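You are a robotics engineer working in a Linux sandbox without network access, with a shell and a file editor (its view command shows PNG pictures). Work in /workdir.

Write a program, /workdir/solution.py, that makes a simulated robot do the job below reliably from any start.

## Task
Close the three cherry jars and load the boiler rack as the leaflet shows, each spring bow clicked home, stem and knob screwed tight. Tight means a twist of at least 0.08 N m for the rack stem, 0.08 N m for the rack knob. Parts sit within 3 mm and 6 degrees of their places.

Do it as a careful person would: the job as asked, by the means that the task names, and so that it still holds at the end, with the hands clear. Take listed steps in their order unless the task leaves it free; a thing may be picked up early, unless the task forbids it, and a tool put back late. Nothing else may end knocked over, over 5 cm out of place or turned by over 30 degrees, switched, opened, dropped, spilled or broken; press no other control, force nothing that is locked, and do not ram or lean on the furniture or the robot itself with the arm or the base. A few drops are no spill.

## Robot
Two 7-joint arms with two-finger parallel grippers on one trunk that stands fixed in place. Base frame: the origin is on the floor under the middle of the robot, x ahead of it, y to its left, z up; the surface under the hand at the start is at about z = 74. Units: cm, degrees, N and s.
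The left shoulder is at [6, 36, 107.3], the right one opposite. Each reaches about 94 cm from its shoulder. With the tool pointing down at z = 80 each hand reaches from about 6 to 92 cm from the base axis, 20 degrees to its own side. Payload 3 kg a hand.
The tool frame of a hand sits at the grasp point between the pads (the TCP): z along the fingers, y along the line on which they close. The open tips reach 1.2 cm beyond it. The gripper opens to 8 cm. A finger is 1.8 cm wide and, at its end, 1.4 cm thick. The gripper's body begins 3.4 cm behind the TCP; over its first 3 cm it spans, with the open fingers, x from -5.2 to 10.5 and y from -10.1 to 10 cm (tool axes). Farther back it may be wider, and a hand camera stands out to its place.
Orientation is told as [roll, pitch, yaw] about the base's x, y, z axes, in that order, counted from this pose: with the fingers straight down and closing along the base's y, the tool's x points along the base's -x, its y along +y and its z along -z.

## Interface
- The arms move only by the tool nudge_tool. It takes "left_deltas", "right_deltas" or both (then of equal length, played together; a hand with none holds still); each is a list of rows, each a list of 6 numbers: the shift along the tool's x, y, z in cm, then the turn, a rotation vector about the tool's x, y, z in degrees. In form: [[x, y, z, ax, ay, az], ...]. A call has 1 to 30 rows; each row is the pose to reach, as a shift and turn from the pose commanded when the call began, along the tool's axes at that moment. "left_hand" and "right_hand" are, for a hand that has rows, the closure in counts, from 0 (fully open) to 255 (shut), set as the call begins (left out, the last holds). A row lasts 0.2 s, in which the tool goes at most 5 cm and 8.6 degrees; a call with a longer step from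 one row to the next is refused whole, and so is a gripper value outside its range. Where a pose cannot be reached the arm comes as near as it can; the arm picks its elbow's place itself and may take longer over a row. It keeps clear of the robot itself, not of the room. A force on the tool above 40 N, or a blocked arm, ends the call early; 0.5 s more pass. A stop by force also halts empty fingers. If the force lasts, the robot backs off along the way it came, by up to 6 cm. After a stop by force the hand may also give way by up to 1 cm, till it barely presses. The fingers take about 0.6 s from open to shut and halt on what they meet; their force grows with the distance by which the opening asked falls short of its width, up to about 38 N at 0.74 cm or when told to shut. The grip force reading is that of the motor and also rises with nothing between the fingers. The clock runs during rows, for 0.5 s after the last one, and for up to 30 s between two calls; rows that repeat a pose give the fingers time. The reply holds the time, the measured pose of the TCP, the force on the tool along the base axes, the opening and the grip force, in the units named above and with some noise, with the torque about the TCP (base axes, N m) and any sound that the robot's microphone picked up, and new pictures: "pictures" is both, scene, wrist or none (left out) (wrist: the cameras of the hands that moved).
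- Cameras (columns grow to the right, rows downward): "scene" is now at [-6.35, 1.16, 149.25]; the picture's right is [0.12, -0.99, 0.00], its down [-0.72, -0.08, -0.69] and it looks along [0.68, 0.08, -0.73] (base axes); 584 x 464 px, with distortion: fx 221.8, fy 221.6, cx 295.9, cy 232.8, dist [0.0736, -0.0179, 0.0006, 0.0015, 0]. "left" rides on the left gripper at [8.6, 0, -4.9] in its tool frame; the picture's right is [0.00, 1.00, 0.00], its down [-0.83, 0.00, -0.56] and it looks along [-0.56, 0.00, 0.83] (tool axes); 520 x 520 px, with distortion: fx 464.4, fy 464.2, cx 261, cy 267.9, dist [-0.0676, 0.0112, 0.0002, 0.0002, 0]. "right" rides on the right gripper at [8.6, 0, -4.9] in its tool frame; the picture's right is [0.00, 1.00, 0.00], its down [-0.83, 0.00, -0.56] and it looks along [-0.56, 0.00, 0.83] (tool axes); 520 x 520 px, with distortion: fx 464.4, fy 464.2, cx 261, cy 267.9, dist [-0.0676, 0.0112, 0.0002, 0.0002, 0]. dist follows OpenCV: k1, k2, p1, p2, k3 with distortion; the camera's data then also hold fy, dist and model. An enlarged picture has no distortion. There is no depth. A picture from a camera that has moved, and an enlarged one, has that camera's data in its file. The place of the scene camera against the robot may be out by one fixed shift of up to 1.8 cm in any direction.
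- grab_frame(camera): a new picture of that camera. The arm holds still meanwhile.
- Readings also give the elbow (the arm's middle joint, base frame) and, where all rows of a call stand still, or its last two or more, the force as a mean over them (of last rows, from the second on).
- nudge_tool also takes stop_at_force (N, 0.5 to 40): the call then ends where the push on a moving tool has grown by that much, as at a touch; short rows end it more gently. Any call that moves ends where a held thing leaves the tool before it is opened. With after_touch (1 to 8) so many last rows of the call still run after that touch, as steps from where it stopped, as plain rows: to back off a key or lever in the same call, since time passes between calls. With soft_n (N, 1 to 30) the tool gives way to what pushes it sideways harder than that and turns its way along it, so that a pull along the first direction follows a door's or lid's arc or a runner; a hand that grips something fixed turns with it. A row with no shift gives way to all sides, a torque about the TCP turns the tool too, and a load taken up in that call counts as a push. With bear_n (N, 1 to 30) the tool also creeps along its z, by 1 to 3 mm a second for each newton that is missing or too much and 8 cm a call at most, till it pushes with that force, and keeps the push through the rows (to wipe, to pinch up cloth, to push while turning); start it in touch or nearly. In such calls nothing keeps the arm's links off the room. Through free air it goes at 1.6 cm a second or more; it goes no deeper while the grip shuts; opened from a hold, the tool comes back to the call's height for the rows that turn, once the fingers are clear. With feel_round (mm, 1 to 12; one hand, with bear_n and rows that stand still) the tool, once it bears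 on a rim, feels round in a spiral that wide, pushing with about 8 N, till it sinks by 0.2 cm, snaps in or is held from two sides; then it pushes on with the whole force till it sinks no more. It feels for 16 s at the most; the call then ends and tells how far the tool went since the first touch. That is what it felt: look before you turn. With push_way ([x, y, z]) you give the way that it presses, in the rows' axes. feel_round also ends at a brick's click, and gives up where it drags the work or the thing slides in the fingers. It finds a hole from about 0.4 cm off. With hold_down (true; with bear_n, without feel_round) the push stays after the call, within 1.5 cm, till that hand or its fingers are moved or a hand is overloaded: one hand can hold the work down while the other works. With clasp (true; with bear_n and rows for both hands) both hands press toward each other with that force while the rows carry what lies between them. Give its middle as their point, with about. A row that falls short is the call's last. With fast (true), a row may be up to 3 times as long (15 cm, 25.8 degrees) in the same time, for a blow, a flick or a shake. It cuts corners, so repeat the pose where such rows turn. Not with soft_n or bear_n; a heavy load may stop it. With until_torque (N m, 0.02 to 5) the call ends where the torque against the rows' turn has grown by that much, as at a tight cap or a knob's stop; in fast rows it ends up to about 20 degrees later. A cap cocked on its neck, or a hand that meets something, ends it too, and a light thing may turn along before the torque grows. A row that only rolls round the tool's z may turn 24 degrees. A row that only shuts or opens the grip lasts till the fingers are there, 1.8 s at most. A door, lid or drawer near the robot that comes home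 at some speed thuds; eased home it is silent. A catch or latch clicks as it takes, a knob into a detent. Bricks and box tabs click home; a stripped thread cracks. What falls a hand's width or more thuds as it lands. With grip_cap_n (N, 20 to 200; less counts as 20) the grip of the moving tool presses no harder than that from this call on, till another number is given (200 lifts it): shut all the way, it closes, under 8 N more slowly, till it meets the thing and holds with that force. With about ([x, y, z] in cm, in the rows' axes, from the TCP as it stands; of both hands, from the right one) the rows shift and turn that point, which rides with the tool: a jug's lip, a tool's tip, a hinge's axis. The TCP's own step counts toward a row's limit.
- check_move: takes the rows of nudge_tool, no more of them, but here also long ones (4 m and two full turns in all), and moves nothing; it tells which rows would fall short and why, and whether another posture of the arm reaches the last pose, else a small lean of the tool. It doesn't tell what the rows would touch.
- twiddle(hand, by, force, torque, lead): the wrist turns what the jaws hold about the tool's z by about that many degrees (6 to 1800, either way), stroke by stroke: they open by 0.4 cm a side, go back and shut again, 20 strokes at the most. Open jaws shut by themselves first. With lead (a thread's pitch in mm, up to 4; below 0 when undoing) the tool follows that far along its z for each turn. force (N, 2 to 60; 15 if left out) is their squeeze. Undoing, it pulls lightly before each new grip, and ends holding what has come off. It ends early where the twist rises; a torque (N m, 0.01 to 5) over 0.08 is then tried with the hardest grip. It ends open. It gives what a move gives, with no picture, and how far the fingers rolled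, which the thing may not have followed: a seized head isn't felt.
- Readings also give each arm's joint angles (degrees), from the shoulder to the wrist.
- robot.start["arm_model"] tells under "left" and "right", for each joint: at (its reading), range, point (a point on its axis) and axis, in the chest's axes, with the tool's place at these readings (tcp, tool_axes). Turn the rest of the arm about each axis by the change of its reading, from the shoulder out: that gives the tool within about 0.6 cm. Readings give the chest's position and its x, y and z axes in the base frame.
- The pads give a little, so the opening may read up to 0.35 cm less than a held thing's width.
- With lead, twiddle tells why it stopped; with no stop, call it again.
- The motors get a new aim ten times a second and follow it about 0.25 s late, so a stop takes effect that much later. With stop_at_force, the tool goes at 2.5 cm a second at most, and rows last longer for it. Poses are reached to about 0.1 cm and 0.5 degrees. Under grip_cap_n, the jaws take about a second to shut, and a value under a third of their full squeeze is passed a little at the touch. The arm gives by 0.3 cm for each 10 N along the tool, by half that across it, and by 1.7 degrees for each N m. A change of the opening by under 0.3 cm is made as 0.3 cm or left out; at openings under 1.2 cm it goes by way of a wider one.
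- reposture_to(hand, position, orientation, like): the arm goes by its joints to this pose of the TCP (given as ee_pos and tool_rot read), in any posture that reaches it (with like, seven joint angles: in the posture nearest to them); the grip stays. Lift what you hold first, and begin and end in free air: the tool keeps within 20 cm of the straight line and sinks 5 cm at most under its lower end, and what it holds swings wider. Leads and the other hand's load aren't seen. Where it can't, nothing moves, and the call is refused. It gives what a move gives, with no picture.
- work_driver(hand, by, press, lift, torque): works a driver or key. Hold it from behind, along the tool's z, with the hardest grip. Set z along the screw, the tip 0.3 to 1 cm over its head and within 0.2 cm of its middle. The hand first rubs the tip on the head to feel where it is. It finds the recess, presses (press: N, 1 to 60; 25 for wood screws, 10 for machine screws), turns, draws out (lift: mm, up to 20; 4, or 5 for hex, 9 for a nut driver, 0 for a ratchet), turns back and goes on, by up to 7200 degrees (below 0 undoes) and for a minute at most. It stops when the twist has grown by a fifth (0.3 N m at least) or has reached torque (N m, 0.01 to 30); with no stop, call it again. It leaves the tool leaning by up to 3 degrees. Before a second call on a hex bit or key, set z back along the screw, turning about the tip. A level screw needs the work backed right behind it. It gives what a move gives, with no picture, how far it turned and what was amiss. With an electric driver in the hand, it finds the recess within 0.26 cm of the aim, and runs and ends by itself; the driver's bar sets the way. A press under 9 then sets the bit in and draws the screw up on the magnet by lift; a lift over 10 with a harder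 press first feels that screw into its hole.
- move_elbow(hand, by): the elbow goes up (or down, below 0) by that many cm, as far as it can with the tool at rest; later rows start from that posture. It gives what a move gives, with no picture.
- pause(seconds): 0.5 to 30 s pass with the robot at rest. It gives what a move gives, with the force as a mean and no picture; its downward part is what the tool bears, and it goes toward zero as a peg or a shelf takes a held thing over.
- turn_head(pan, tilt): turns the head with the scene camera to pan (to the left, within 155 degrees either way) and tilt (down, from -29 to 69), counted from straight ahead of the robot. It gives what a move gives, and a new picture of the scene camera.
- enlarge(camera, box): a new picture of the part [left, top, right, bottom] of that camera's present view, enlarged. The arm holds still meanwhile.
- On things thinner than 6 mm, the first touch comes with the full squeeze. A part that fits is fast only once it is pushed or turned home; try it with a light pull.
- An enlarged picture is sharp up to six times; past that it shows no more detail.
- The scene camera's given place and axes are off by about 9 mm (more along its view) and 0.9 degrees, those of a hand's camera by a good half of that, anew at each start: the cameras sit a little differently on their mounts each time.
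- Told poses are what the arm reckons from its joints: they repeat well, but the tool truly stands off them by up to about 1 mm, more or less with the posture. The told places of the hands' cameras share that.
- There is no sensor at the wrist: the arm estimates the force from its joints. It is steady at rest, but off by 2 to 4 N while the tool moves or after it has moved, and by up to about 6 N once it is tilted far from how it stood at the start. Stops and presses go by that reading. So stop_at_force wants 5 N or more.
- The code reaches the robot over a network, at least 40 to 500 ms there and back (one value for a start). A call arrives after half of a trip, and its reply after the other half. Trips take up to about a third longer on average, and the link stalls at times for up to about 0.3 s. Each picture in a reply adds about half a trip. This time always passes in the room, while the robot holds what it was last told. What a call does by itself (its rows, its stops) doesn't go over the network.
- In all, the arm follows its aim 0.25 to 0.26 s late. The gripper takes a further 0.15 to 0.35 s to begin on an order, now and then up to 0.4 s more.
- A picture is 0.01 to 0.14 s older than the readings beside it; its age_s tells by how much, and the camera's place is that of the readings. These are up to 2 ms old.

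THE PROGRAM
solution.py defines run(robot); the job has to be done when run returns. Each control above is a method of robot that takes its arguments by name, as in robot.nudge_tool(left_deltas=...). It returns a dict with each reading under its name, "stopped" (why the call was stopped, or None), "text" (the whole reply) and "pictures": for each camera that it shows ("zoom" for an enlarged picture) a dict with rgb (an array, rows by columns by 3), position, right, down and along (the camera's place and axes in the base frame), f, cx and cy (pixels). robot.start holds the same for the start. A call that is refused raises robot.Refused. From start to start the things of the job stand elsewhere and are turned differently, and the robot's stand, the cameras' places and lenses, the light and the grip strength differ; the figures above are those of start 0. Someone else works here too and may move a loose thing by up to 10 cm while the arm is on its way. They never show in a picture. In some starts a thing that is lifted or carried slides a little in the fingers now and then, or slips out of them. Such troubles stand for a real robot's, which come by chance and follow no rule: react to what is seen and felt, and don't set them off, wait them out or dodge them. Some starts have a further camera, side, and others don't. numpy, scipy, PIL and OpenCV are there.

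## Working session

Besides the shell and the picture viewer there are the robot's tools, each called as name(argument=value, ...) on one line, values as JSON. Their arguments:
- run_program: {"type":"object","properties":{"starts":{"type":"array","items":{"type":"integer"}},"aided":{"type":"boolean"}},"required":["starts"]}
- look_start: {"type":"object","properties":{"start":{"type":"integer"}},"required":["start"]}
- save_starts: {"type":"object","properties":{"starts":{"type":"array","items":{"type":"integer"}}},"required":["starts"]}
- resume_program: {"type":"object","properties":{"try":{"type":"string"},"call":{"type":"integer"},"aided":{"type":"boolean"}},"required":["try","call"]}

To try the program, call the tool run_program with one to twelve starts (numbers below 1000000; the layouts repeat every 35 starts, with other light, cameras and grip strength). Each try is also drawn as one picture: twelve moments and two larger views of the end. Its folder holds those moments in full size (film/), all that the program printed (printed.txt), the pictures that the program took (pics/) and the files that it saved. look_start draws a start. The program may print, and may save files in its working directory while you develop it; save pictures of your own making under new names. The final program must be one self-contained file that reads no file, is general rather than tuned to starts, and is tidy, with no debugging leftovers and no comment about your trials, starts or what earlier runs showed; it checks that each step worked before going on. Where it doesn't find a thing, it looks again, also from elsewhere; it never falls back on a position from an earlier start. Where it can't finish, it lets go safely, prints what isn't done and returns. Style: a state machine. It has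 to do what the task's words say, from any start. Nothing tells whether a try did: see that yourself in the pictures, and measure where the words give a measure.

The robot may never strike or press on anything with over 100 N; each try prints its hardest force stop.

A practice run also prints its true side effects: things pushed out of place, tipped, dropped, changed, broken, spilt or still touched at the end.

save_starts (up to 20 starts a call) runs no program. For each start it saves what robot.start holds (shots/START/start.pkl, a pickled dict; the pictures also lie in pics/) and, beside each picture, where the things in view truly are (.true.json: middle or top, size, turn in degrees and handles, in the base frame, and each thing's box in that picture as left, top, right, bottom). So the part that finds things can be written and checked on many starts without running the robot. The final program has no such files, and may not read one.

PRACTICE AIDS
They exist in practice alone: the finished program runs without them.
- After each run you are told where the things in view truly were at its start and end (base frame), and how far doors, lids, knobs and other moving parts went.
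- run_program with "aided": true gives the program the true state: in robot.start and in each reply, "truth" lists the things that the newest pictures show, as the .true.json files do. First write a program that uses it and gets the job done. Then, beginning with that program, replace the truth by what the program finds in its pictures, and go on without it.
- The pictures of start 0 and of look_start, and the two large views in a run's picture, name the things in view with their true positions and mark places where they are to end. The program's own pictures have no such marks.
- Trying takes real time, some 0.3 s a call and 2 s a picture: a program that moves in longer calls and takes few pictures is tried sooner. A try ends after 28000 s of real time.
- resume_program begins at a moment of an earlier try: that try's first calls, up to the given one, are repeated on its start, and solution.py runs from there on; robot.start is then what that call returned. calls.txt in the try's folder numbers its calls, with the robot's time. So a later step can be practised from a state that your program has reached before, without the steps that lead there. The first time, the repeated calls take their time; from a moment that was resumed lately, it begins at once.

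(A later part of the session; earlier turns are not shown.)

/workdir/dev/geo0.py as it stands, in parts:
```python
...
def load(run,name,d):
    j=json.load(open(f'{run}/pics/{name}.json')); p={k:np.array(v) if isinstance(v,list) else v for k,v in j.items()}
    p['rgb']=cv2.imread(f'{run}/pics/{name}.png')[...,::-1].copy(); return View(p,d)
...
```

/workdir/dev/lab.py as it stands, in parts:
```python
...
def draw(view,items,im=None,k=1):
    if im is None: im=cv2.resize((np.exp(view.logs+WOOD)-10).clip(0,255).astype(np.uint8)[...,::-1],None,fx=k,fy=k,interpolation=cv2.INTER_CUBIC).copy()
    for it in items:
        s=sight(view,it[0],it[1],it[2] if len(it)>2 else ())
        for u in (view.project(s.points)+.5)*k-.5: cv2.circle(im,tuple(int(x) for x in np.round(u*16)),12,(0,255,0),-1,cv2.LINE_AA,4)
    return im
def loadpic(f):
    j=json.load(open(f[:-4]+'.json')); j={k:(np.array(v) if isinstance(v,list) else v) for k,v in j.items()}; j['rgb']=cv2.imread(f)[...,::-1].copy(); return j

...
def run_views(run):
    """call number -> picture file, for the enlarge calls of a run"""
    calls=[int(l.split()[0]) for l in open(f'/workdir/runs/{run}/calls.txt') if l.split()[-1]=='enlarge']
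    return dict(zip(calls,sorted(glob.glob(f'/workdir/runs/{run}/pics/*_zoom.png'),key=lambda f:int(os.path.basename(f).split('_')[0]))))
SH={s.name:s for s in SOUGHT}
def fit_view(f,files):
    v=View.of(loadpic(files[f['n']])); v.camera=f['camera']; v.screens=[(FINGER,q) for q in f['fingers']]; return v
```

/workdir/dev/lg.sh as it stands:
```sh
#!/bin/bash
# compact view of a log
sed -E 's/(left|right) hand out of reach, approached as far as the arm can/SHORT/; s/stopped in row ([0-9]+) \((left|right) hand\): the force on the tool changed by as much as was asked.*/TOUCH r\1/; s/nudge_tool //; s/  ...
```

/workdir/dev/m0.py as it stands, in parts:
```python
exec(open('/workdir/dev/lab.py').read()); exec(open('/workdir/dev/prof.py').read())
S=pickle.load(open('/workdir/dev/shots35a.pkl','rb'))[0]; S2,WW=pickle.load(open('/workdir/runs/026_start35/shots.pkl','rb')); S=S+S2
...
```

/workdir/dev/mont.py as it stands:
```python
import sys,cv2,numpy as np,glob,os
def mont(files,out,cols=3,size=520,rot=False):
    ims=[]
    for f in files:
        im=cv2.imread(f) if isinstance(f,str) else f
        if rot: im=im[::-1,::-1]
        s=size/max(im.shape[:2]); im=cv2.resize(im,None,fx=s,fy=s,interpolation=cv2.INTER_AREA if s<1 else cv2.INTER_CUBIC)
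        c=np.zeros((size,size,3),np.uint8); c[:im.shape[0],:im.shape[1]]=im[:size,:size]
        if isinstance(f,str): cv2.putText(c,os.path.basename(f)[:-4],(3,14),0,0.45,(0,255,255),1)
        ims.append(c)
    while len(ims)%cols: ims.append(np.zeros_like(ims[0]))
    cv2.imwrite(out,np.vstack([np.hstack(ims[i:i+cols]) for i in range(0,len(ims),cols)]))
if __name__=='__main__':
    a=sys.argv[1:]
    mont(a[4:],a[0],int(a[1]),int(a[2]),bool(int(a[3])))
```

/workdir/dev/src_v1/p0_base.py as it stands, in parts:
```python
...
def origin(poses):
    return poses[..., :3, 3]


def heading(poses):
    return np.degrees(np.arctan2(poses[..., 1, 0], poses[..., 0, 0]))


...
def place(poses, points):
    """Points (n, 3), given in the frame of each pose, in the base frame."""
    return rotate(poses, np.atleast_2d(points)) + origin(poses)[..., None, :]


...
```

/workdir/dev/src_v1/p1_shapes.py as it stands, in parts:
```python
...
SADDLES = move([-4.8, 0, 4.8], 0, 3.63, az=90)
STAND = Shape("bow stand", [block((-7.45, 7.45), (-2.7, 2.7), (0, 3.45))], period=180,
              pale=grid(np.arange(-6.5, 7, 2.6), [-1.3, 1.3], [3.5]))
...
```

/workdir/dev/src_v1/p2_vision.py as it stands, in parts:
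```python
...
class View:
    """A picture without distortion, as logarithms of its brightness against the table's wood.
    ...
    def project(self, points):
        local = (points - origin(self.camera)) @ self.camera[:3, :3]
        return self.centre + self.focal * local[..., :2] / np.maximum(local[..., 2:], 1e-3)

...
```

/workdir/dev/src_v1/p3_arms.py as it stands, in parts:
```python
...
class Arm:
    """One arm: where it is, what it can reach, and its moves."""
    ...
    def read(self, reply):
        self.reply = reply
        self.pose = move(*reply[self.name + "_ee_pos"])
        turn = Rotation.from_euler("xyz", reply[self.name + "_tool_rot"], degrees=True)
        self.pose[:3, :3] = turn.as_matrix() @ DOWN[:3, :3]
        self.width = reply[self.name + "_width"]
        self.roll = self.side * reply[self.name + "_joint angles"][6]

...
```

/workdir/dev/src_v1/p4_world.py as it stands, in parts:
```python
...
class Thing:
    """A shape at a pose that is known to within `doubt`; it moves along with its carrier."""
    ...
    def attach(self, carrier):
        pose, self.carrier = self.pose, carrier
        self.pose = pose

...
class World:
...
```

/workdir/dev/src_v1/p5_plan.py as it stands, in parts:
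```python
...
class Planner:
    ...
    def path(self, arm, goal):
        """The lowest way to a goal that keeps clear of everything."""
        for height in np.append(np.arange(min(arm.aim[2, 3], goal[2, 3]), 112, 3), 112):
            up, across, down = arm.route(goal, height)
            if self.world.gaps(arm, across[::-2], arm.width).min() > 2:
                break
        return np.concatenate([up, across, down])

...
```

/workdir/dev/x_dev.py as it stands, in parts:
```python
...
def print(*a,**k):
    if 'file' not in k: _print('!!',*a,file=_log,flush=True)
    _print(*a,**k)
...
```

run_program(starts=[45,46,47,48,49,50,51,52,53,54], aided=true)

```text
start 45: the program ran to its end; ended at 180 s after 54 calls; force stops 0; side effects: none; picture: runs/032_start45/film.png
truly, at the start (base frame, cm): boiler rack middle [59.0, 13.1, 76.3], turned -98.0 degrees; cherry jar middle [44.3, 34.4, 78.1], turned 134.0 degrees; rubber ring middle [51.0, -7.4, 76.5], turned 164.0 degrees; glass lid middle [59.5, -9.8, 77.0], turned -106.0 degrees; cherry jar middle [33.3, 41.9, 78.1], turned 109.0 degrees; rubber ring middle [48.6, -15.5, 76.5], turned 164.0 degrees; glass lid middle [57.2, -18.0, 77.0], turned -106.0 degrees; cherry jar middle [39.1, 51.4, 78.1], turned 106.0 degrees; rubber ring middle [46.3, -23.7, 76.5], turned 164.0 degrees; glass lid middle [54.8, -26.2, 77.0], turned -106.0 degrees; boiler thermometer middle [68.6, 42.8, 84.2], turned -110.0 degrees; spring bow middle [78.9, -18.6, 74.6], turned 2.0 degrees; spring bow middle [88.4, -6.3, 74.6], turned 128.0 degrees; spring bow middle [70.2, -23.1, 74.6], turned 99.0 degrees; rack stem middle [63.9, 29.7, 83.1], turned -110.0 degrees; rack knob middle [66.2, 36.3,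 78.1], turned -110.0 degrees
truly, at the end (base frame, cm): boiler rack middle [59.0, 13.1, 76.3], turned -98.0 degrees; cherry jar middle [44.3, 34.4, 78.1], turned 134.0 degrees; rubber ring middle [51.0, -7.4, 76.5], turned 164.0 degrees; glass lid middle [59.5, -9.8, 77.0], turned -106.0 degrees; cherry jar middle [33.3, 41.9, 78.1], turned 109.0 degrees; rubber ring middle [48.6, -15.5, 76.5], turned 164.0 degrees; glass lid middle [57.2, -18.0, 77.0], turned -106.0 degrees; cherry jar middle [39.1, 51.4, 78.1], turned 106.0 degrees; rubber ring middle [46.3, -23.7, 76.5], turned 164.0 degrees; glass lid middle [54.8, -26.2, 77.0], turned -106.0 degrees; boiler thermometer middle [68.6, 42.8, 84.2], turned -110.0 degrees; spring bow middle [78.9, -18.6, 74.6], turned 2.0 degrees; spring bow middle [88.4, -6.3, 74.6], turned 128.0 degrees; spring bow middle [70.2, -23.1, 74.6], turned 99.0 degrees; rack stem middle [63.9, 29.7, 83.1], turned -110.0 degrees; rack knob middle [66.2, 36.3, 78.1], turned -110.0 degrees

start 46: the program ran to its end; ended at 177 s after 58 calls; force stops 0; side effects: none; picture: runs/032_start46/film.png
truly, at the start (base frame, cm): boiler rack middle [71.3, -3.0, 76.3], turned -4.0 degrees; cherry jar middle [54.2, 39.1, 78.1], turned 82.0 degrees; rubber ring middle [60.1, -22.7, 76.5], turned -177.0 degrees; glass lid middle [69.0, -22.1, 77.0], turned -87.0 degrees; cherry jar middle [56.1, 11.6, 78.1], turned -104.0 degrees; rubber ring middle [60.6, -31.2, 76.5], turned -177.0 degrees; glass lid middle [69.5, -30.6, 77.0], turned -87.0 degrees; cherry jar middle [78.6, 40.6, 78.1], turned -42.0 degrees; rubber ring middle [61.1, -39.7, 76.5], turned -177.0 degrees; glass lid middle [70.0, -39.1, 77.0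], turned -87.0 degrees; boiler thermometer middle [73.7, 26.4, 84.2], turned -104.0 degrees; spring bow middle [86.2, -33.5, 74.6], turned 44.0 degrees; spring bow middle [49.4, -5.9, 74.6], turned 94.0 degrees; spring bow middle [40.4, -9.0, 74.6], turned -160.0 degrees; rack stem middle [70.2, 12.8, 83.1], turned -104.0 degrees; rack knob middle [72.0, 19.6, 78.1], turned -104.0 degrees
truly, at the end (base frame, cm): boiler rack middle [71.3, -3.0, 76.3], turned -4.0 degrees; cherry jar middle [54.2, 39.1, 78.1], turned 82.0 degrees; rubber ring middle [60.1, -22.7, 76.5], turned -177.0 degrees; glass lid middle [69.0, -22.1, 77.0], turned -87.0 degrees; cherry jar middle [56.1, 11.6, 78.1], turned -104.0 degrees; rubber ring middle [60.6, -31.2, 76.5], turned -177.0 degrees; glass lid middle [69.5, -30.6, 77.0], turned -87.0 degrees; cherry jar middle [78.6, 40.6, 78.1], turned -42.0 degrees; rubber ring middle [61.1, -39.7, 76.5], turned -177.0 degrees; glass lid middle [70.0, -39.1, 77.0], turned -87.0 degrees; boiler thermometer middle [73.7, 26.4, 84.2], turned -104.0 degrees; spring bow middle [86.2, -33.5, 74.6], turned 44.0 degrees; spring bow middle [49.4, -5.9, 74.6], turned 94.0 degrees; spring bow middle [40.4, -9.0, 74.6], turned -160.0 degrees; rack stem middle [70.2, 12.8, 83.1], turned -104.0 degrees; rack knob middle [72.0, 19.6, 78.1], turned -104.0 degrees

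start 47: the program ran to its end; ended at 359 s after 113 calls; force stops 0; side effects: none; picture: runs/032_start47/film.png
truly, at the start (base frame, cm): boiler rack middle [69.6, 0.0, 76.3], turned 1.0 degrees; cherry jar middle [46.0, 7.6, 78.1], turned 128.0 degrees; rubber ring middle [59.3, -22.3, 76.5], turned 180.0 degrees; glass lid middle [68.3, -22.3, 77.0], turned -90.0 degrees; cherry jar middle [82.4, 24.4, 78.1], turned 1.0 degrees; rubber ring middle [59.3, -30.8, 76.5], turned 180.0 degrees; glass lid middle [68.2, -30.8, 77.0], turned -90.0 degrees; cherry jar middle [57.0, 22.5, 78.1], turned -18.0 degrees; rubber ring middle [59.3, -39.3, 76.5], turned 180.0 degrees; glass lid middle [68.2, -39.3, 77.0], turned -90.0 degrees; boiler thermometer middle [71.0, 35.6, 84.2], turned -83.0 degrees; spring bow middle [78.2, -14.8, 76.7], turned -6.0 degrees; spring bow middle [36.7, -24.0, 74.6], turned -114.0 degrees; spring bow middle [88.3, -18.5, 74.6], turned 98.0 degrees; rack stem middle [72.8, 21.7, 83.1], turned -83.0 degrees; rack knob middle [71.9, 28.7, 78.1], turned -83.0 degrees
truly, at the end (base frame, cm): boiler rack middle [69.6, 0.0, 76.3], turned 1.0 degrees; cherry jar middle [46.0, 7.6, 78.1], turned 128.0 degrees; rubber ring middle [59.3, -22.3, 76.5], turned 180.0 degrees; cherry jar middle [82.4, 24.4, 78.1], turned 1.0 degrees; rubber ring middle [59.3, -30.8, 76.5], turned 180.0 degrees; glass lid middle [68.2, -30.8, 77.0], turned -90.0 degrees; cherry jar middle [57.0, 22.5, 78.1], turned -18.0 degrees; rubber ring middle [59.3, -39.3, 76.5], turned 180.0 degrees; boiler thermometer middle [71.0, 35.6, 84.2], turned -83.0 degrees; spring bow middle [78.2, -14.8, 76.7], turned -6.0 degrees; spring bow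 middle [36.7, -24.0, 74.6], turned -114.0 degrees; spring bow middle [88.3, -18.5, 74.6], turned 98.0 degrees; rack stem middle [72.8, 21.7, 83.1], turned -83.0 degrees; rack knob middle [71.9, 28.7, 78.1], turned -83.0 degrees

start 48: the program ran to its end; ended at 158 s after 57 calls; force stops 0; side effects: none; picture: runs/032_start48/film.png
truly, at the start (base frame, cm): boiler rack middle [72.3, 15.1, 76.3], turned -110.0 degrees; cherry jar middle [53.2, 27.7, 78.1], turned 9.0 degrees; rubber ring middle [58.8, -3.5, 76.5], turned 180.0 degrees; glass lid middle [67.7, -3.5, 77.0], turned -90.0 degrees; cherry jar middle [61.0, 46.8, 78.1], turned -97.0 degrees; rubber ring middle [58.8, -12.0, 76.5], turned 180.0 degrees; glass lid middle [67.7, -12.0, 77.0], turned -90.0 degrees; cherry jar middle [78.6, 61.4, 78.1], turned 43.0 degrees; rubber ring middle [58.8, -20.5, 76.5], turned 180.0 degrees; glass lid middle [67.7, -20.5, 77.0], turned -90.0 degrees; boiler thermometer middle [73.6, 48.7, 84.2], turned -86.0 degrees; spring bow middle [42.1, 3.1, 74.6], turned 6.0 degrees; spring bow middle [45.8, 13.6, 74.6], turned 105.0 degrees; spring bow middle [81.1, -26.6, 74.6], turned 69.0 degrees; rack stem middle [74.7, 34.8, 83.1], turned -86.0 degrees; rack knob middle [74.2, 41.7, 78.1], turned -86.0 degrees
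truly, at the end (base frame, cm): boiler rack middle [72.3, 15.1, 76.3], turned -110.0 degrees; cherry jar middle [53.2, 27.7, 78.1], turned 9.0 degrees; rubber ring middle [58.8, -3.5, 76.5], turned 180.0 degrees; glass lid middle [67.7, -3.5, 77.0], turned -90.0 degrees; cherry jar middle [61.0, 46.8, 78.1], turned -97.0 degrees; rubber ring middle [58.8, -12.0, 76.5], turned 180.0 degrees; cherry jar middle [78.6, 61.4, 78.1], turned 43.0 degrees; rubber ring middle [58.8, -20.5, 76.5], turned 180.0 degrees; boiler thermometer middle [73.6, 48.7, 84.2], turned -86.0 degrees; spring bow middle [42.1, 3.1, 74.6], turned 6.0 degrees; spring bow middle [45.8, 13.6, 74.6], turned 105.0 degrees; spring bow middle [81.1, -26.6, 74.6], turned 69.0 degrees; rack stem middle [74.7, 34.8, 83.1], turned -86.0 degrees; rack knob middle [74.2, 41.7, 78.1], turned -86.0 degrees; stem holder middle [74.2, 41.7, 76.2], turned -86.0 degrees

start 49: the program ran to its end; ended at 157 s after 55 calls; force stops 0; side effects: none; picture: runs/032_start49/film.png
truly, at the start (base frame, cm): boiler rack middle [61.2, 7.2, 76.3], turned -4.0 degrees; cherry jar middle [44.7, 11.6, 78.1], turned 98.0 degrees; rubber ring middle [41.5, -15.0, 76.5], turned -160.0 degrees; glass lid middle [49.9, -11.9, 77.0], turned -70.0 degrees; cherry jar middle [36.5, 32.2, 78.1], turned 158.0 degrees; rubber ring middle [44.4, -23.0, 76.5], turned -160.0 degrees; glass lid middle [52.8, -19.9, 77.0], turned -70.0 degrees; cherry jar middle [45.9, 38.4, 78.1], turned -101.0 degrees; rubber ring middle [47.4, -30.9, 76.5], turned -160.0 degrees; glass lid middle [55.7, -27.9, 77.0], turned -70.0 degrees; boiler thermometer middle [69.5, 37.7, 84.2], turned -101.0 degrees; spring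 bow middle [70.1, -36.8, 74.6], turned -10.0 degrees; spring bow middle [75.4, -7.5, 74.6], turned 94.0 degrees; spring bow middle [78.0, -19.9, 74.6], turned -84.0 degrees; rack stem middle [66.9, 23.9, 83.1], turned -101.0 degrees; rack knob middle [68.2, 30.8, 78.1], turned -101.0 degrees
truly, at the end (base frame, cm): boiler rack middle [61.2, 7.2, 76.3], turned -4.0 degrees; cherry jar middle [44.7, 11.6, 78.1], turned 98.0 degrees; rubber ring middle [41.5, -15.0, 76.5], turned -160.0 degrees; glass lid middle [49.9, -11.9, 77.0], turned -70.0 degrees; cherry jar middle [36.5, 32.2, 78.1], turned 158.0 degrees; rubber ring middle [44.4, -23.0, 76.5], turned -160.0 degrees; glass lid middle [52.8, -19.9, 77.0], turned -70.0 degrees; cherry jar middle [45.9, 38.4, 78.1], turned -101.0 degrees; rubber ring middle [47.4, -30.9, 76.5], turned -160.0 degrees; glass lid middle [55.7, -27.9, 77.0], turned -70.0 degrees; boiler thermometer middle [69.5, 37.7, 84.2], turned -101.0 degrees; spring bow middle [70.1, -36.8, 74.6], turned -10.0 degrees; spring bow middle [75.4, -7.5, 74.6], turned 94.0 degrees; spring bow middle [78.0, -19.9, 74.6], turned -84.0 degrees; rack stem middle [66.9, 23.9, 83.1], turned -101.0 degrees; rack knob middle [68.2, 30.8, 78.1], turned -101.0 degrees

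start 50: the program ran to its end; ended at 164 s after 52 calls; force stops 0; side effects: none; picture: runs/032_start50/film.png
truly, at the start (base frame, cm): boiler rack middle [60.1, 5.5, 76.3], turned 11.0 degrees; cherry jar middle [75.6, 30.1, 78.1], turned 113.0 degrees; rubber ring middle [51.7, -11.8, 76.5], turned 179.0 degrees; glass lid middle [60.6, -12.0, 77.0], turned -91.0 degrees; cherry jar middle [77.5, 20.5, 78.1], turned -13.0 degrees; rubber ring middle [51.6, -20.3, 76.5], turned 179.0 degrees; glass lid middle [60.5, -20.5, 77.0], turned -91.0 degrees; cherry jar middle [68.2, 48.8, 78.1], turned 89.0 degrees; rubber ring middle [51.4, -28.8, 76.5], turned 179.0 degrees; glass lid middle [60.3, -29.0, 77.0], turned -91.0 degrees; boiler thermometer middle [63.3, 36.5, 84.2], turned -80.0 degrees; spring bow middle [42.0, -29.7, 74.6], turned 153.0 degrees; spring bow middle [82.8, -29.9, 74.6], turned 159.0 degrees; spring bow middle [77.6, 1.3, 74.6], turned 34.0 degrees; rack stem middle [65.7, 22.8, 83.1], turned -80.0 degrees; rack knob middle [64.5, 29.7, 78.1], turned -80.0 degrees
truly, at the end (base frame, cm): boiler rack middle [60.1, 5.5, 76.3], turned 11.0 degrees; cherry jar middle [75.6, 30.1, 78.1], turned 113.0 degrees; rubber ring middle [51.7, -11.8, 76.5], turned 179.0 degrees; glass lid middle [60.6, -12.0, 77.0], turned -91.0 degrees; cherry jar middle [77.5, 20.5, 78.1], turned -13.0 degrees; rubber ring middle [51.6, -20.3, 76.5], turned 179.0 degrees; glass lid middle [60.5, -20.5, 77.0], turned -91.0 degrees; cherry jar middle [68.2, 48.8, 78.1], turned 89.0 degrees; rubber ring middle [51.4, -28.8, 76.5], turned 179.0 degrees; glass lid middle [60.3, -29.0, 77.0], turned -91.0 degrees; boiler thermometer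 middle [63.3, 36.5, 84.2], turned -80.0 degrees; spring bow middle [42.0, -29.7, 74.6], turned 153.0 degrees; spring bow middle [82.8, -29.9, 74.6], turned 159.0 degrees; spring bow middle [77.6, 1.3, 74.6], turned 34.0 degrees; rack stem middle [65.7, 22.8, 83.1], turned -80.0 degrees; rack knob middle [64.5, 29.7, 78.1], turned -80.0 degrees

start 51: the program ran to its end; ended at 151 s after 56 calls; force stops 0; side effects: none; picture: runs/032_start51/film.png
truly, at the start (base frame, cm): boiler rack middle [69.1, 14.2, 76.3], turned 170.0 degrees; cherry jar middle [81.6, 59.0, 78.1], turned 174.0 degrees; rubber ring middle [51.2, -6.2, 76.5], turned -171.0 degrees; glass lid middle [60.0, -4.9, 77.0], turned -81.0 degrees; cherry jar middle [52.6, 36.8, 78.1], turned 11.0 degrees; rubber ring middle [52.5, -14.6, 76.5], turned -171.0 degrees; glass lid middle [61.3, -13.3, 77.0], turned -81.0 degrees; cherry jar middle [42.3, 42.4, 78.1], turned 165.0 degrees; rubber ring middle [53.8, -23.0, 76.5], turned -171.0 degrees; glass lid middle [62.6, -21.7, 77.0], turned -81.0 degrees; boiler thermometer middle [67.2, 48.0, 84.2], turned -79.0 degrees; spring bow middle [60.5, -32.9, 74.6], turned 39.0 degrees; spring bow middle [86.4, -9.5, 74.6], turned -123.0 degrees; spring bow middle [81.8, -25.0, 74.6], turned 54.0 degrees; rack stem middle [69.8, 34.2, 83.1], turned -79.0 degrees; rack knob middle [68.5, 41.1, 78.1], turned -79.0 degrees
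truly, at the end (base frame, cm): boiler rack middle [69.1, 14.2, 76.3], turned 170.0 degrees; cherry jar middle [81.6, 59.0, 78.1], turned 174.0 degrees; rubber ring middle [51.2, -6.2, 76.5], turned -171.0 degrees; glass lid middle [60.0, -4.9, 77.0], turned -81.0 degrees; cherry jar middle [52.6, 36.8, 78.1], turned 11.0 degrees; rubber ring middle [52.5, -14.6, 76.5], turned -171.0 degrees; glass lid middle [61.3, -13.3, 77.0], turned -81.0 degrees; cherry jar middle [42.3, 42.4, 78.1], turned 165.0 degrees; rubber ring middle [53.8, -23.0, 76.5], turned -171.0 degrees; glass lid middle [62.6, -21.7, 77.0], turned -81.0 degrees; boiler thermometer middle [67.2, 48.0, 84.2], turned -79.0 degrees; spring bow middle [60.5, -32.9, 74.6], turned 39.0 degrees; spring bow middle [86.4, -9.5, 74.6], turned -123.0 degrees; spring bow middle [81.8, -25.0, 74.6], turned 54.0 degrees; rack stem middle [69.8, 34.2, 83.1], turned -79.0 degrees; rack knob middle [68.5, 41.1, 78.1], turned -79.0 degrees

start 52: the program ran to its end; ended at 207 s after 70 calls; force stops 0; side effects: none; picture: runs/032_start52/film.png
truly, at the start (base frame, cm): boiler rack middle [61.6, 7.1, 76.3], turned 178.0 degrees; cherry jar middle [41.0, 2.3, 78.1], turned -143.0 degrees; rubber ring middle [47.2, -10.2, 76.5], turned -176.0 degrees; glass lid middle [56.1, -9.5, 77.0], turned -86.0 degrees; cherry jar middle [41.5, 22.1, 78.1], turned 94.0 degrees; rubber ring middle [47.8, -18.6, 76.5], turned -176.0 degrees; glass lid middle [56.7, -18.0, 77.0], turned -86.0 degrees; cherry jar middle [62.3, 33.5, 78.1], turned 32.0 degrees; rubber ring middle [48.4, -27.1, 76.5], turned -176.0 degrees; glass lid middle [57.3, -26.5, 77.0], turned -86.0 degrees; boiler thermometer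 middle [74.3, 40.7, 84.2], turned -75.0 degrees; spring bow middle [77.9, 4.7, 74.6], turned -97.0 degrees; spring bow middle [79.1, -10.6, 74.6], turned -93.0 degrees; spring bow middle [76.0, -30.2, 74.6], turned -178.0 degrees; rack stem middle [78.0, 27.2, 83.1], turned -75.0 degrees; rack knob middle [76.1, 34.0, 78.1], turned -75.0 degrees
truly, at the end (base frame, cm): boiler rack middle [61.6, 7.1, 76.3], turned 178.0 degrees; cherry jar middle [41.0, 2.3, 78.1], turned -143.0 degrees; rubber ring middle [47.2, -10.2, 76.5], turned -176.0 degrees; glass lid middle [56.1, -9.5, 77.0], turned -86.0 degrees; cherry jar middle [41.5, 22.1, 78.1], turned 94.0 degrees; rubber ring middle [47.8, -18.6, 76.5], turned -176.0 degrees; glass lid middle [56.7, -18.0, 77.0], turned -86.0 degrees; cherry jar middle [62.3, 33.5, 78.1], turned 32.0 degrees; rubber ring middle [48.4, -27.1, 76.5], turned -176.0 degrees; boiler thermometer middle [74.3, 40.7, 84.2], turned -75.0 degrees; spring bow middle [77.9, 4.7, 74.6], turned -97.0 degrees; spring bow middle [79.1, -10.6, 74.6], turned -93.0 degrees; spring bow middle [76.0, -30.2, 74.6], turned -178.0 degrees; rack stem middle [78.0, 27.2, 83.1], turned -75.0 degrees; rack knob middle [76.1, 34.0, 78.1], turned -75.0 degrees; stem holder middle [76.1, 34.0, 76.2], turned -75.0 degrees

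start 53: the program ran to its end; ended at 178 s after 59 calls; force stops 0; side effects: none; picture: runs/032_start53/film.png
truly, at the start (base frame, cm): boiler rack middle [56.4, -4.0, 76.3], turned -151.0 degrees; cherry jar middle [76.2, 4.2, 78.1], turned 119.0 degrees; rubber ring middle [59.9, -26.0, 76.5], turned 179.0 degrees; glass lid middle [68.8, -26.2, 77.0], turned -91.0 degrees; cherry jar middle [44.3, 13.5, 78.1], turned -78.0 degrees; rubber ring middle [59.8, -34.5, 76.5], turned 179.0 degrees; glass lid middle [68.7, -34.7, 77.0], turned -91.0 degrees; cherry jar middle [71.3, 37.4, 78.1], turned 177.0 degrees; rubber ring middle [59.6, -43.0, 76.5], turned 179.0 degrees; glass lid middle [68.5, -43.2, 77.0], turned -91.0 degrees; boiler thermometer middle [64.8, 27.2, 84.2], turned -70.0 degrees; spring bow middle [87.7, -28.9, 74.6], turned -178.0 degrees; spring bow middle [46.5, -22.4, 74.6], turned -109.0 degrees; spring bow middle [83.4, -46.5, 74.6], turned 57.0 degrees; rack stem middle [69.5, 14.1, 83.1], turned -70.0 degrees; rack knob middle [67.1, 20.7, 78.1], turned -70.0 degrees
truly, at the end (base frame, cm): boiler rack middle [56.4, -4.0, 76.3], turned -151.0 degrees; cherry jar middle [76.2, 4.2, 78.1], turned 119.0 degrees; rubber ring middle [59.9, -26.0, 76.5], turned 179.0 degrees; cherry jar middle [44.3, 13.5, 78.1], turned -78.0 degrees; rubber ring middle [59.8, -34.5, 76.5], turned 179.0 degrees; cherry jar middle [71.3, 37.4, 78.1], turned 177.0 degrees; rubber ring middle [59.6, -43.0, 76.5], turned 179.0 degrees; glass lid middle [68.5, -43.2, 77.0], turned -91.0 degrees; boiler thermometer middle [64.8, 27.2, 84.2], turned -70.0 degrees; spring bow middle [87.7, -28.9, 74.6], turned -178.0 degrees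; spring bow middle [46.5, -22.4, 74.6], turned -109.0 degrees; spring bow middle [83.4, -46.5, 74.6], turned 57.0 degrees; rack stem middle [69.5, 14.1, 83.1], turned -70.0 degrees; rack knob middle [67.1, 20.7, 78.1], turned -70.0 degrees; stem holder middle [67.1, 20.7, 76.2], turned -70.0 degrees

start 54: the program ran to its end; ended at 211 s after 70 calls; force stops 0; side effects: none; picture: runs/032_start54/film.png
truly, at the start (base frame, cm): boiler rack middle [42.3, 10.8, 76.3], turned -86.0 degrees; cherry jar middle [49.5, 26.1, 78.1], turned 22.0 degrees; rubber ring middle [43.7, -9.1, 76.5], turned -163.0 degrees; glass lid middle [52.2, -6.5, 77.0], turned -73.0 degrees; cherry jar middle [75.2, 23.7, 78.1], turned 117.0 degrees; rubber ring middle [46.2, -17.2, 76.5], turned -163.0 degrees; glass lid middle [54.7, -14.6, 77.0], turned -73.0 degrees; cherry jar middle [55.8, 38.4, 78.1], turned 116.0 degrees; rubber ring middle [48.6, -25.3, 76.5], turned -163.0 degrees; glass lid middle [57.2, -22.8, 77.0], turned -73.0 degrees; boiler thermometer middle [64.9, 37.5, 84.2], turned -90.0 degrees; spring bow middle [69.0, -35.5, 74.6], turned 157.0 degrees; spring bow middle [75.3, -22.4, 74.6], turned 2.0 degrees; spring bow middle [64.7, 5.6, 74.6], turned -29.0 degrees; rack stem middle [64.8, 23.5, 83.1], turned -90.0 degrees; rack knob middle [64.9, 30.5, 78.1], turned -90.0 degrees
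truly, at the end (base frame, cm): boiler rack middle [42.3, 10.8, 76.3], turned -86.0 degrees; cherry jar middle [49.5, 26.1, 78.1], turned 22.0 degrees; rubber ring middle [43.7, -9.1, 76.5], turned -163.0 degrees; glass lid middle [52.2, -6.5, 77.0], turned -73.0 degrees; cherry jar middle [75.2, 23.7, 78.1], turned 117.0 degrees; rubber ring middle [46.2, -17.2, 76.5], turned -163.0 degrees; glass lid middle [54.7, -14.6, 77.0], turned -73.0 degrees; cherry jar middle [55.8, 38.4, 78.1], turned 116.0 degrees; rubber ring middle [48.6, -25.3, 76.5], turned -163.0 degrees; glass lid middle [57.2, -22.8, 77.0], turned -73.0 degrees; boiler thermometer middle [64.9, 37.5, 84.2], turned -90.0 degrees; spring bow middle [69.0, -35.5, 74.6], turned 157.0 degrees; spring bow middle [75.3, -22.4, 74.6], turned 2.0 degrees; spring bow middle [64.7, 5.6, 74.6], turned -29.0 degrees; rack stem middle [64.8, 23.5, 83.1], turned -90.0 degrees; rack knob middle [64.9, 30.5, 78.1], turned -90.0 degrees
```

```bash
cd /workdir; for d in runs/03[12]*; do echo $d $(grep -c search $d/log.txt) $(grep -m1 missing $d/log.txt) $(grep -o 'misfit [0-9.]*' $d/log.txt) $(grep FAIL $d/log.txt | awk '{print $2}') $(grep '!!' $d/log.txt | cut -c1-100); done
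```

```text
runs/031_start35 0 missing ['bowl'] misfit 0.007 misfit 0.014
runs/031_start36 1 missing ['bowl', 'bow'] misfit 0.010 misfit 0.014
runs/031_start37 1 missing ['bowl'] misfit 0.013 misfit 0.012
runs/031_start38 0 missing ['bowl'] misfit 0.019 misfit 0.006
runs/031_start39 2 missing ['bow'] misfit 0.015 misfit 0.024
runs/031_start40 1 missing ['bowl', 'bow'] misfit 0.016 misfit 0.020
runs/031_start41 0 missing [] misfit 0.015 misfit 0.014
runs/031_start42 0 missing [] misfit 0.018 misfit 0.017
runs/031_start43 0 missing ['bowl'] misfit 0.016 misfit 0.006
runs/031_start44 0 missing [] misfit 0.018 misfit 0.016 bowl
runs/032_start45 0 missing [] misfit 0.015 misfit 0.019
runs/032_start46 0 missing ['bowl'] misfit 0.013 misfit 0.022
runs/032_start47 1 missing ['bowl', 'jar', 'bow']
runs/032_start48 0 missing ['bowl'] misfit 0.014 misfit 0.010
runs/032_start49 0 missing ['bowl'] misfit 0.011 misfit 0.024 leaflet
runs/032_start50 0 missing ['bowl'] misfit 0.018 misfit 0.016
runs/032_start51 0 missing ['bowl'] misfit 0.012 misfit 0.024
runs/032_start52 1 missing ['bowl', 'bow'] misfit 0.010 misfit 0.014
runs/032_start53 0 missing [] misfit 0.016 misfit 0.017
runs/032_start54 1 missing ['bow'] misfit 0.012 misfit 0.028
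```

```bash
cd /workdir
cat > /tmp/maps.py <<'E'
exec(open('/workdir/dev/lab.py').read())
ims=[]
for d in sorted(glob.glob('runs/03[12]_start*')):
    C=pickle.load(open(d+'/calls.pkl','rb')); 
    im=np.full((300,420,3),255,np.uint8)
    if C['worlds']:
      for n,p,db,dn,c in C['worlds'][-1]['things']:
        P=place(p,SH[n].skin); col={'bow':(0,0,255),'jar':(160,0,160),'leaflet':(200,200,200),'bow stand':(0,160,200),'tray':(150,200,230),'bowl':(200,255,200)}.get(n,(90,90,90))
        for q in P: cv2.circle(im,(int(210-q[1]*3),int(300-(q[0]-25)*3)),0,col,-1)
    cv2.putText(im,d[-2:],(5,20),0,.6,(0,0,0),1); im[-1]=0; im[:,-1]=0; ims.append(im)
cv2.imwrite('/tmp/maps.png',np.vstack([np.hstack(ims[i:i+4]) for i in range(0,20,4)]))
E
python3 /tmp/maps.py; dev/lg.sh runs/032_start47/log.txt | tail; cat runs/032_start47/printed.txt
```

```text
[0] t=0 survey
 missing ['bowl', 'jar', 'bow']
[9] t=9.1 anchor
 [11] rack ok sup=.67 sh=1.00 mv[.21 -1.72 -.64] err=[-.05 .06 -.59] dyaw=-.8 tilt=.0/0
[11] t=41.6 choose
[11] t=41.6 search
 [95] elbow left off [15.28 -15.21 7.17] roll -32 -> [4.57 -3.24 .47] -8 moved [-.04 -.06 -.03 0. -0. .1]
 missing ['bow']
[112] t=352.8 let_go
cpu 95.096311448
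```

View /tmp/maps.png

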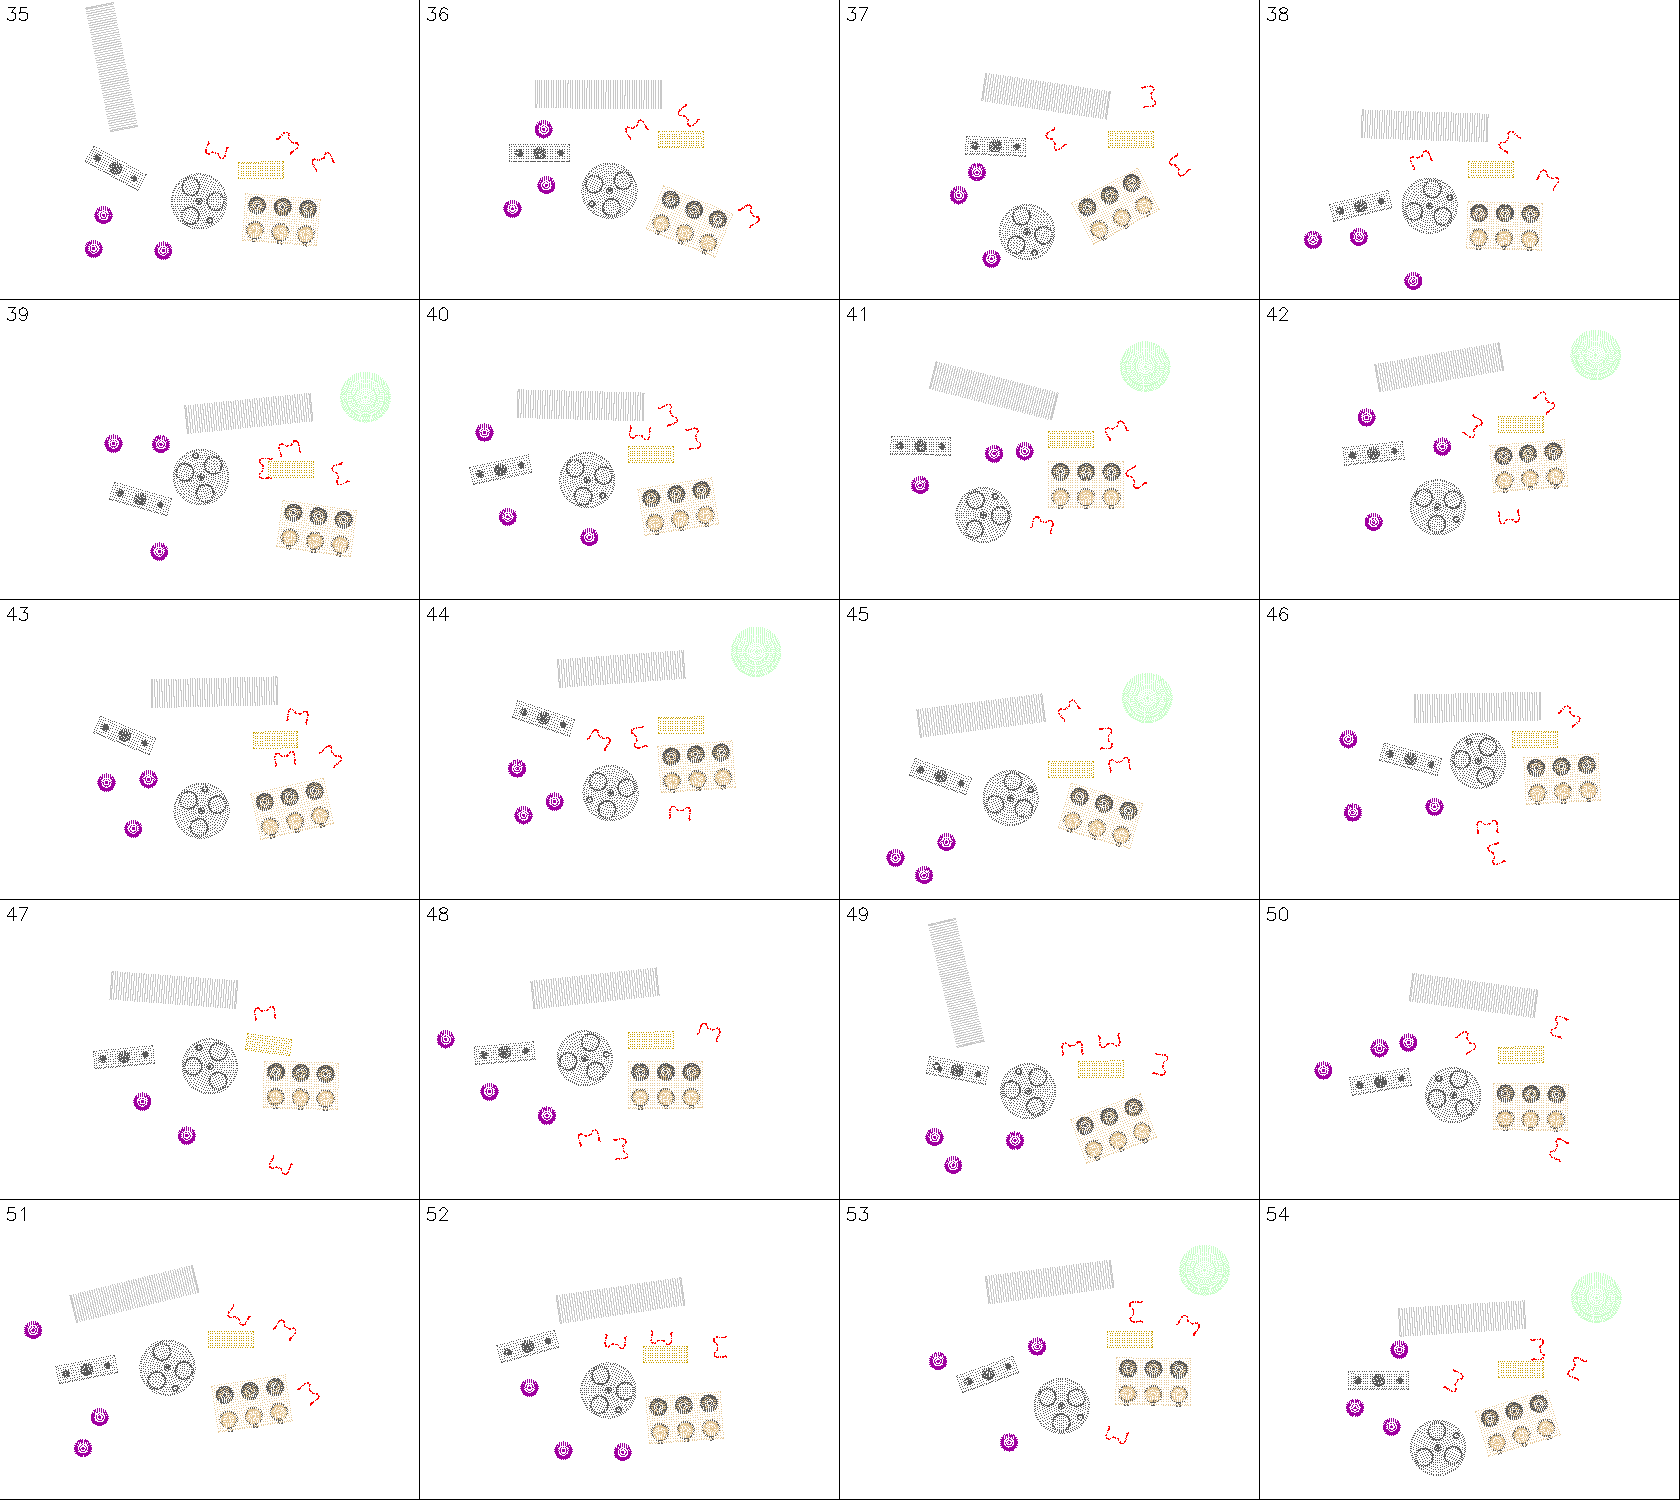

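```bash
cd /workdir; cat > /tmp/st.py <<'E'
exec(open('/workdir/dev/lab.py').read())
ims=[]
for run in ['031_start39','032_start54','032_start52','031_start40','031_start43','031_start44']:
    F=pickle.load(open(f'runs/{run}/fits.pkl','rb')); files=run_views(run)
    f=[f for f in F if f.get('shape')=='bow stand'][-1]; v=fit_view(f,files)
    im=draw(v,[(STAND,f['pose'])],k=1); c=v.project(origin(f['pose'])).astype(int).clip(150,370)
    ims.append(cv2.resize(im[c[1]-150:c[1]+150,c[0]-150:c[0]+150],None,fx=1.7,fy=1.7,interpolation=cv2.INTER_CUBIC)); print(run,f['support'],origin(f['pose']),heading(f['pose']))
cv2.imwrite('/tmp/a.png',np.vstack([np.hstack(ims[:3]),np.hstack(ims[3:])]))
E
python3 /tmp/st.py
```

```text
031_start39 0.664508472741989 [ 68.53 -26.91  74.  ] -89.78143288309559
032_start54 0.6341140534636308 [ 68.48 -17.08  74.  ] -90.72128381103727
032_start52 0.7189785946369864 [ 73.47 -11.87  74.  ] -89.63027368351683
031_start40 0.8933929290823653 [73.53 -7.01 74.  ] 90.11699461576771
031_start43 0.6493725418612785 [ 78.34 -21.83  74.  ] -89.33718064510705
031_start44 0.6912465226752105 [ 83.28 -16.92  74.  ] -89.75520171399968
```

View /tmp/a.png

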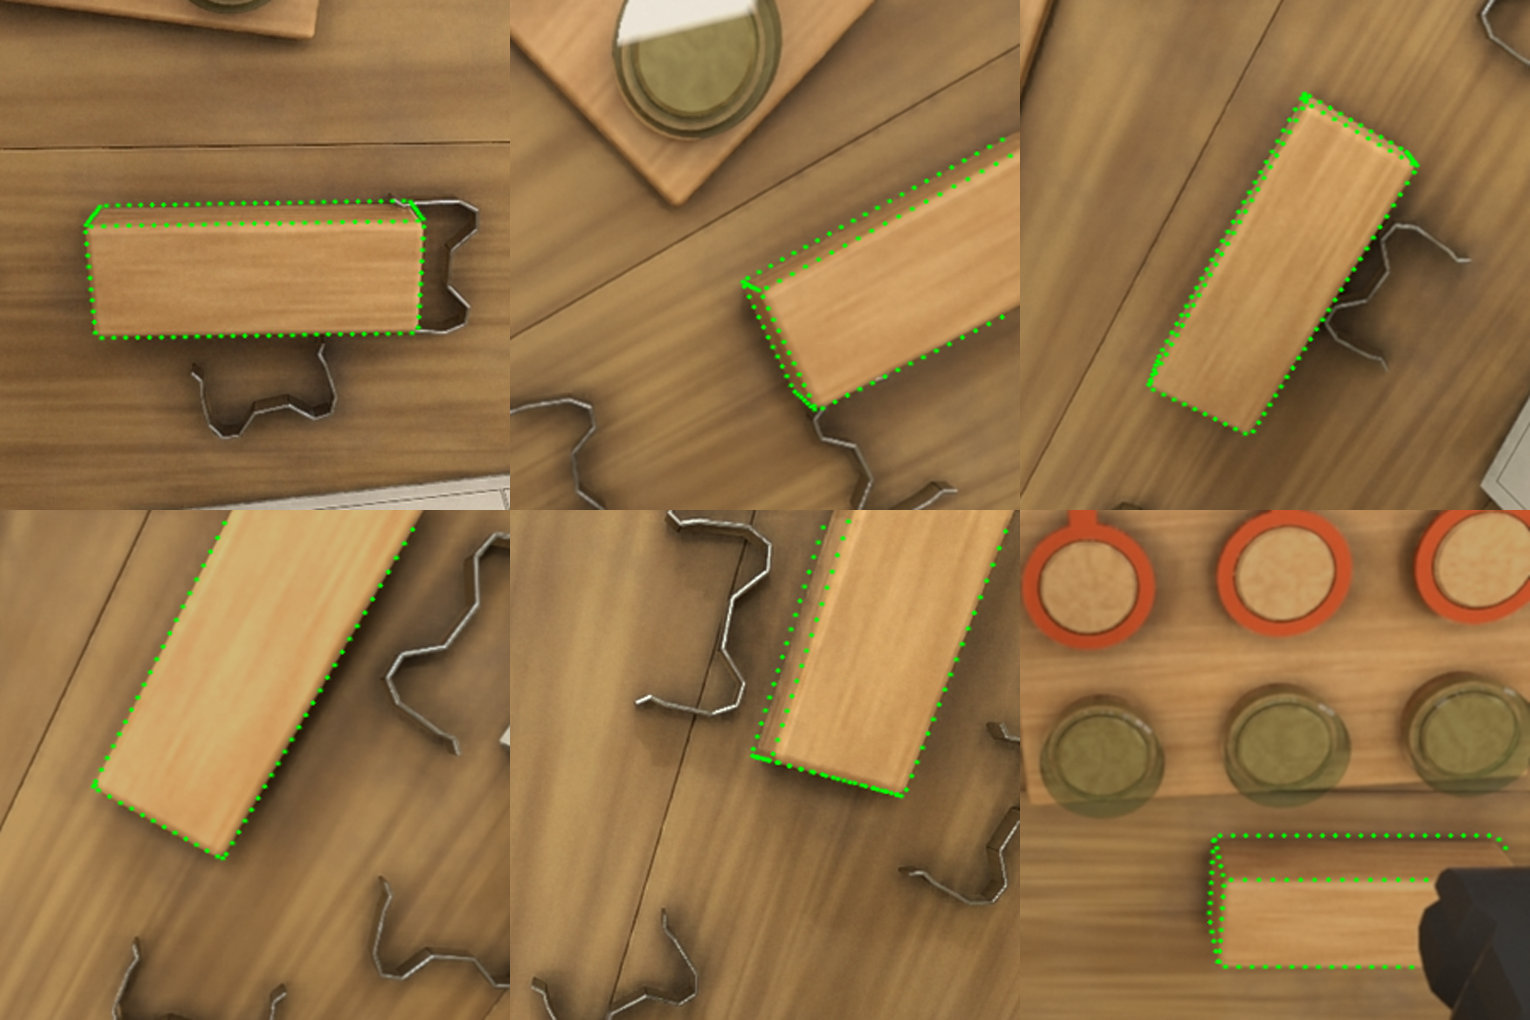

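```bash
cd /workdir; cat >> dev/lab.py <<'E'
def load_table(run):
    l,c,f,ce=pickle.load(open(f'/workdir/runs/{run}/table.pkl','rb')); return View(l.astype(np.float32),c,f,ce)
def load_tiles(run):
    return [loadpic(f) for f in list(run_views(run).values())[:6]]
def load_world(run,i=-1):
    C=pickle.load(open(f'/workdir/runs/{run}/calls.pkl','rb'))
    class R: start=C['start']
    W=World(); arms=[Arm(R,n) for n in ('left','right')]; w=C['worlds'][i]
    for a,e in zip(arms,w['errors']): a.camera_error=e
    for n,p,db,dn,c in w['things']: t=Thing(SH[n],p,db); t.done=dn; W.things.append(t)
    for t,x in zip(W.things,w['things']):
        if isinstance(x[4],int): t.attach(W.things[x[4]])
    return W,arms
SURVEYS=sorted(os.path.basename(d) for d in glob.glob('/workdir/runs/03[12]_start*'))
E
cat > /tmp/a.py <<'E'
exec(open('/workdir/dev/lab.py').read())
ims=[]
for run in SURVEYS:
    f=sorted(glob.glob(f'runs/{run}/pics/*scene.png'))[-1]; ims.append(cv2.resize(cv2.imread(f)[70:250,150:480],None,fx=1.2,fy=1.2))
cv2.imwrite('/tmp/a.png',np.vstack([np.hstack(ims[i:i+4]) for i in range(0,20,4)]))
E
python3 /tmp/a.py
```

```text
(no output)
```

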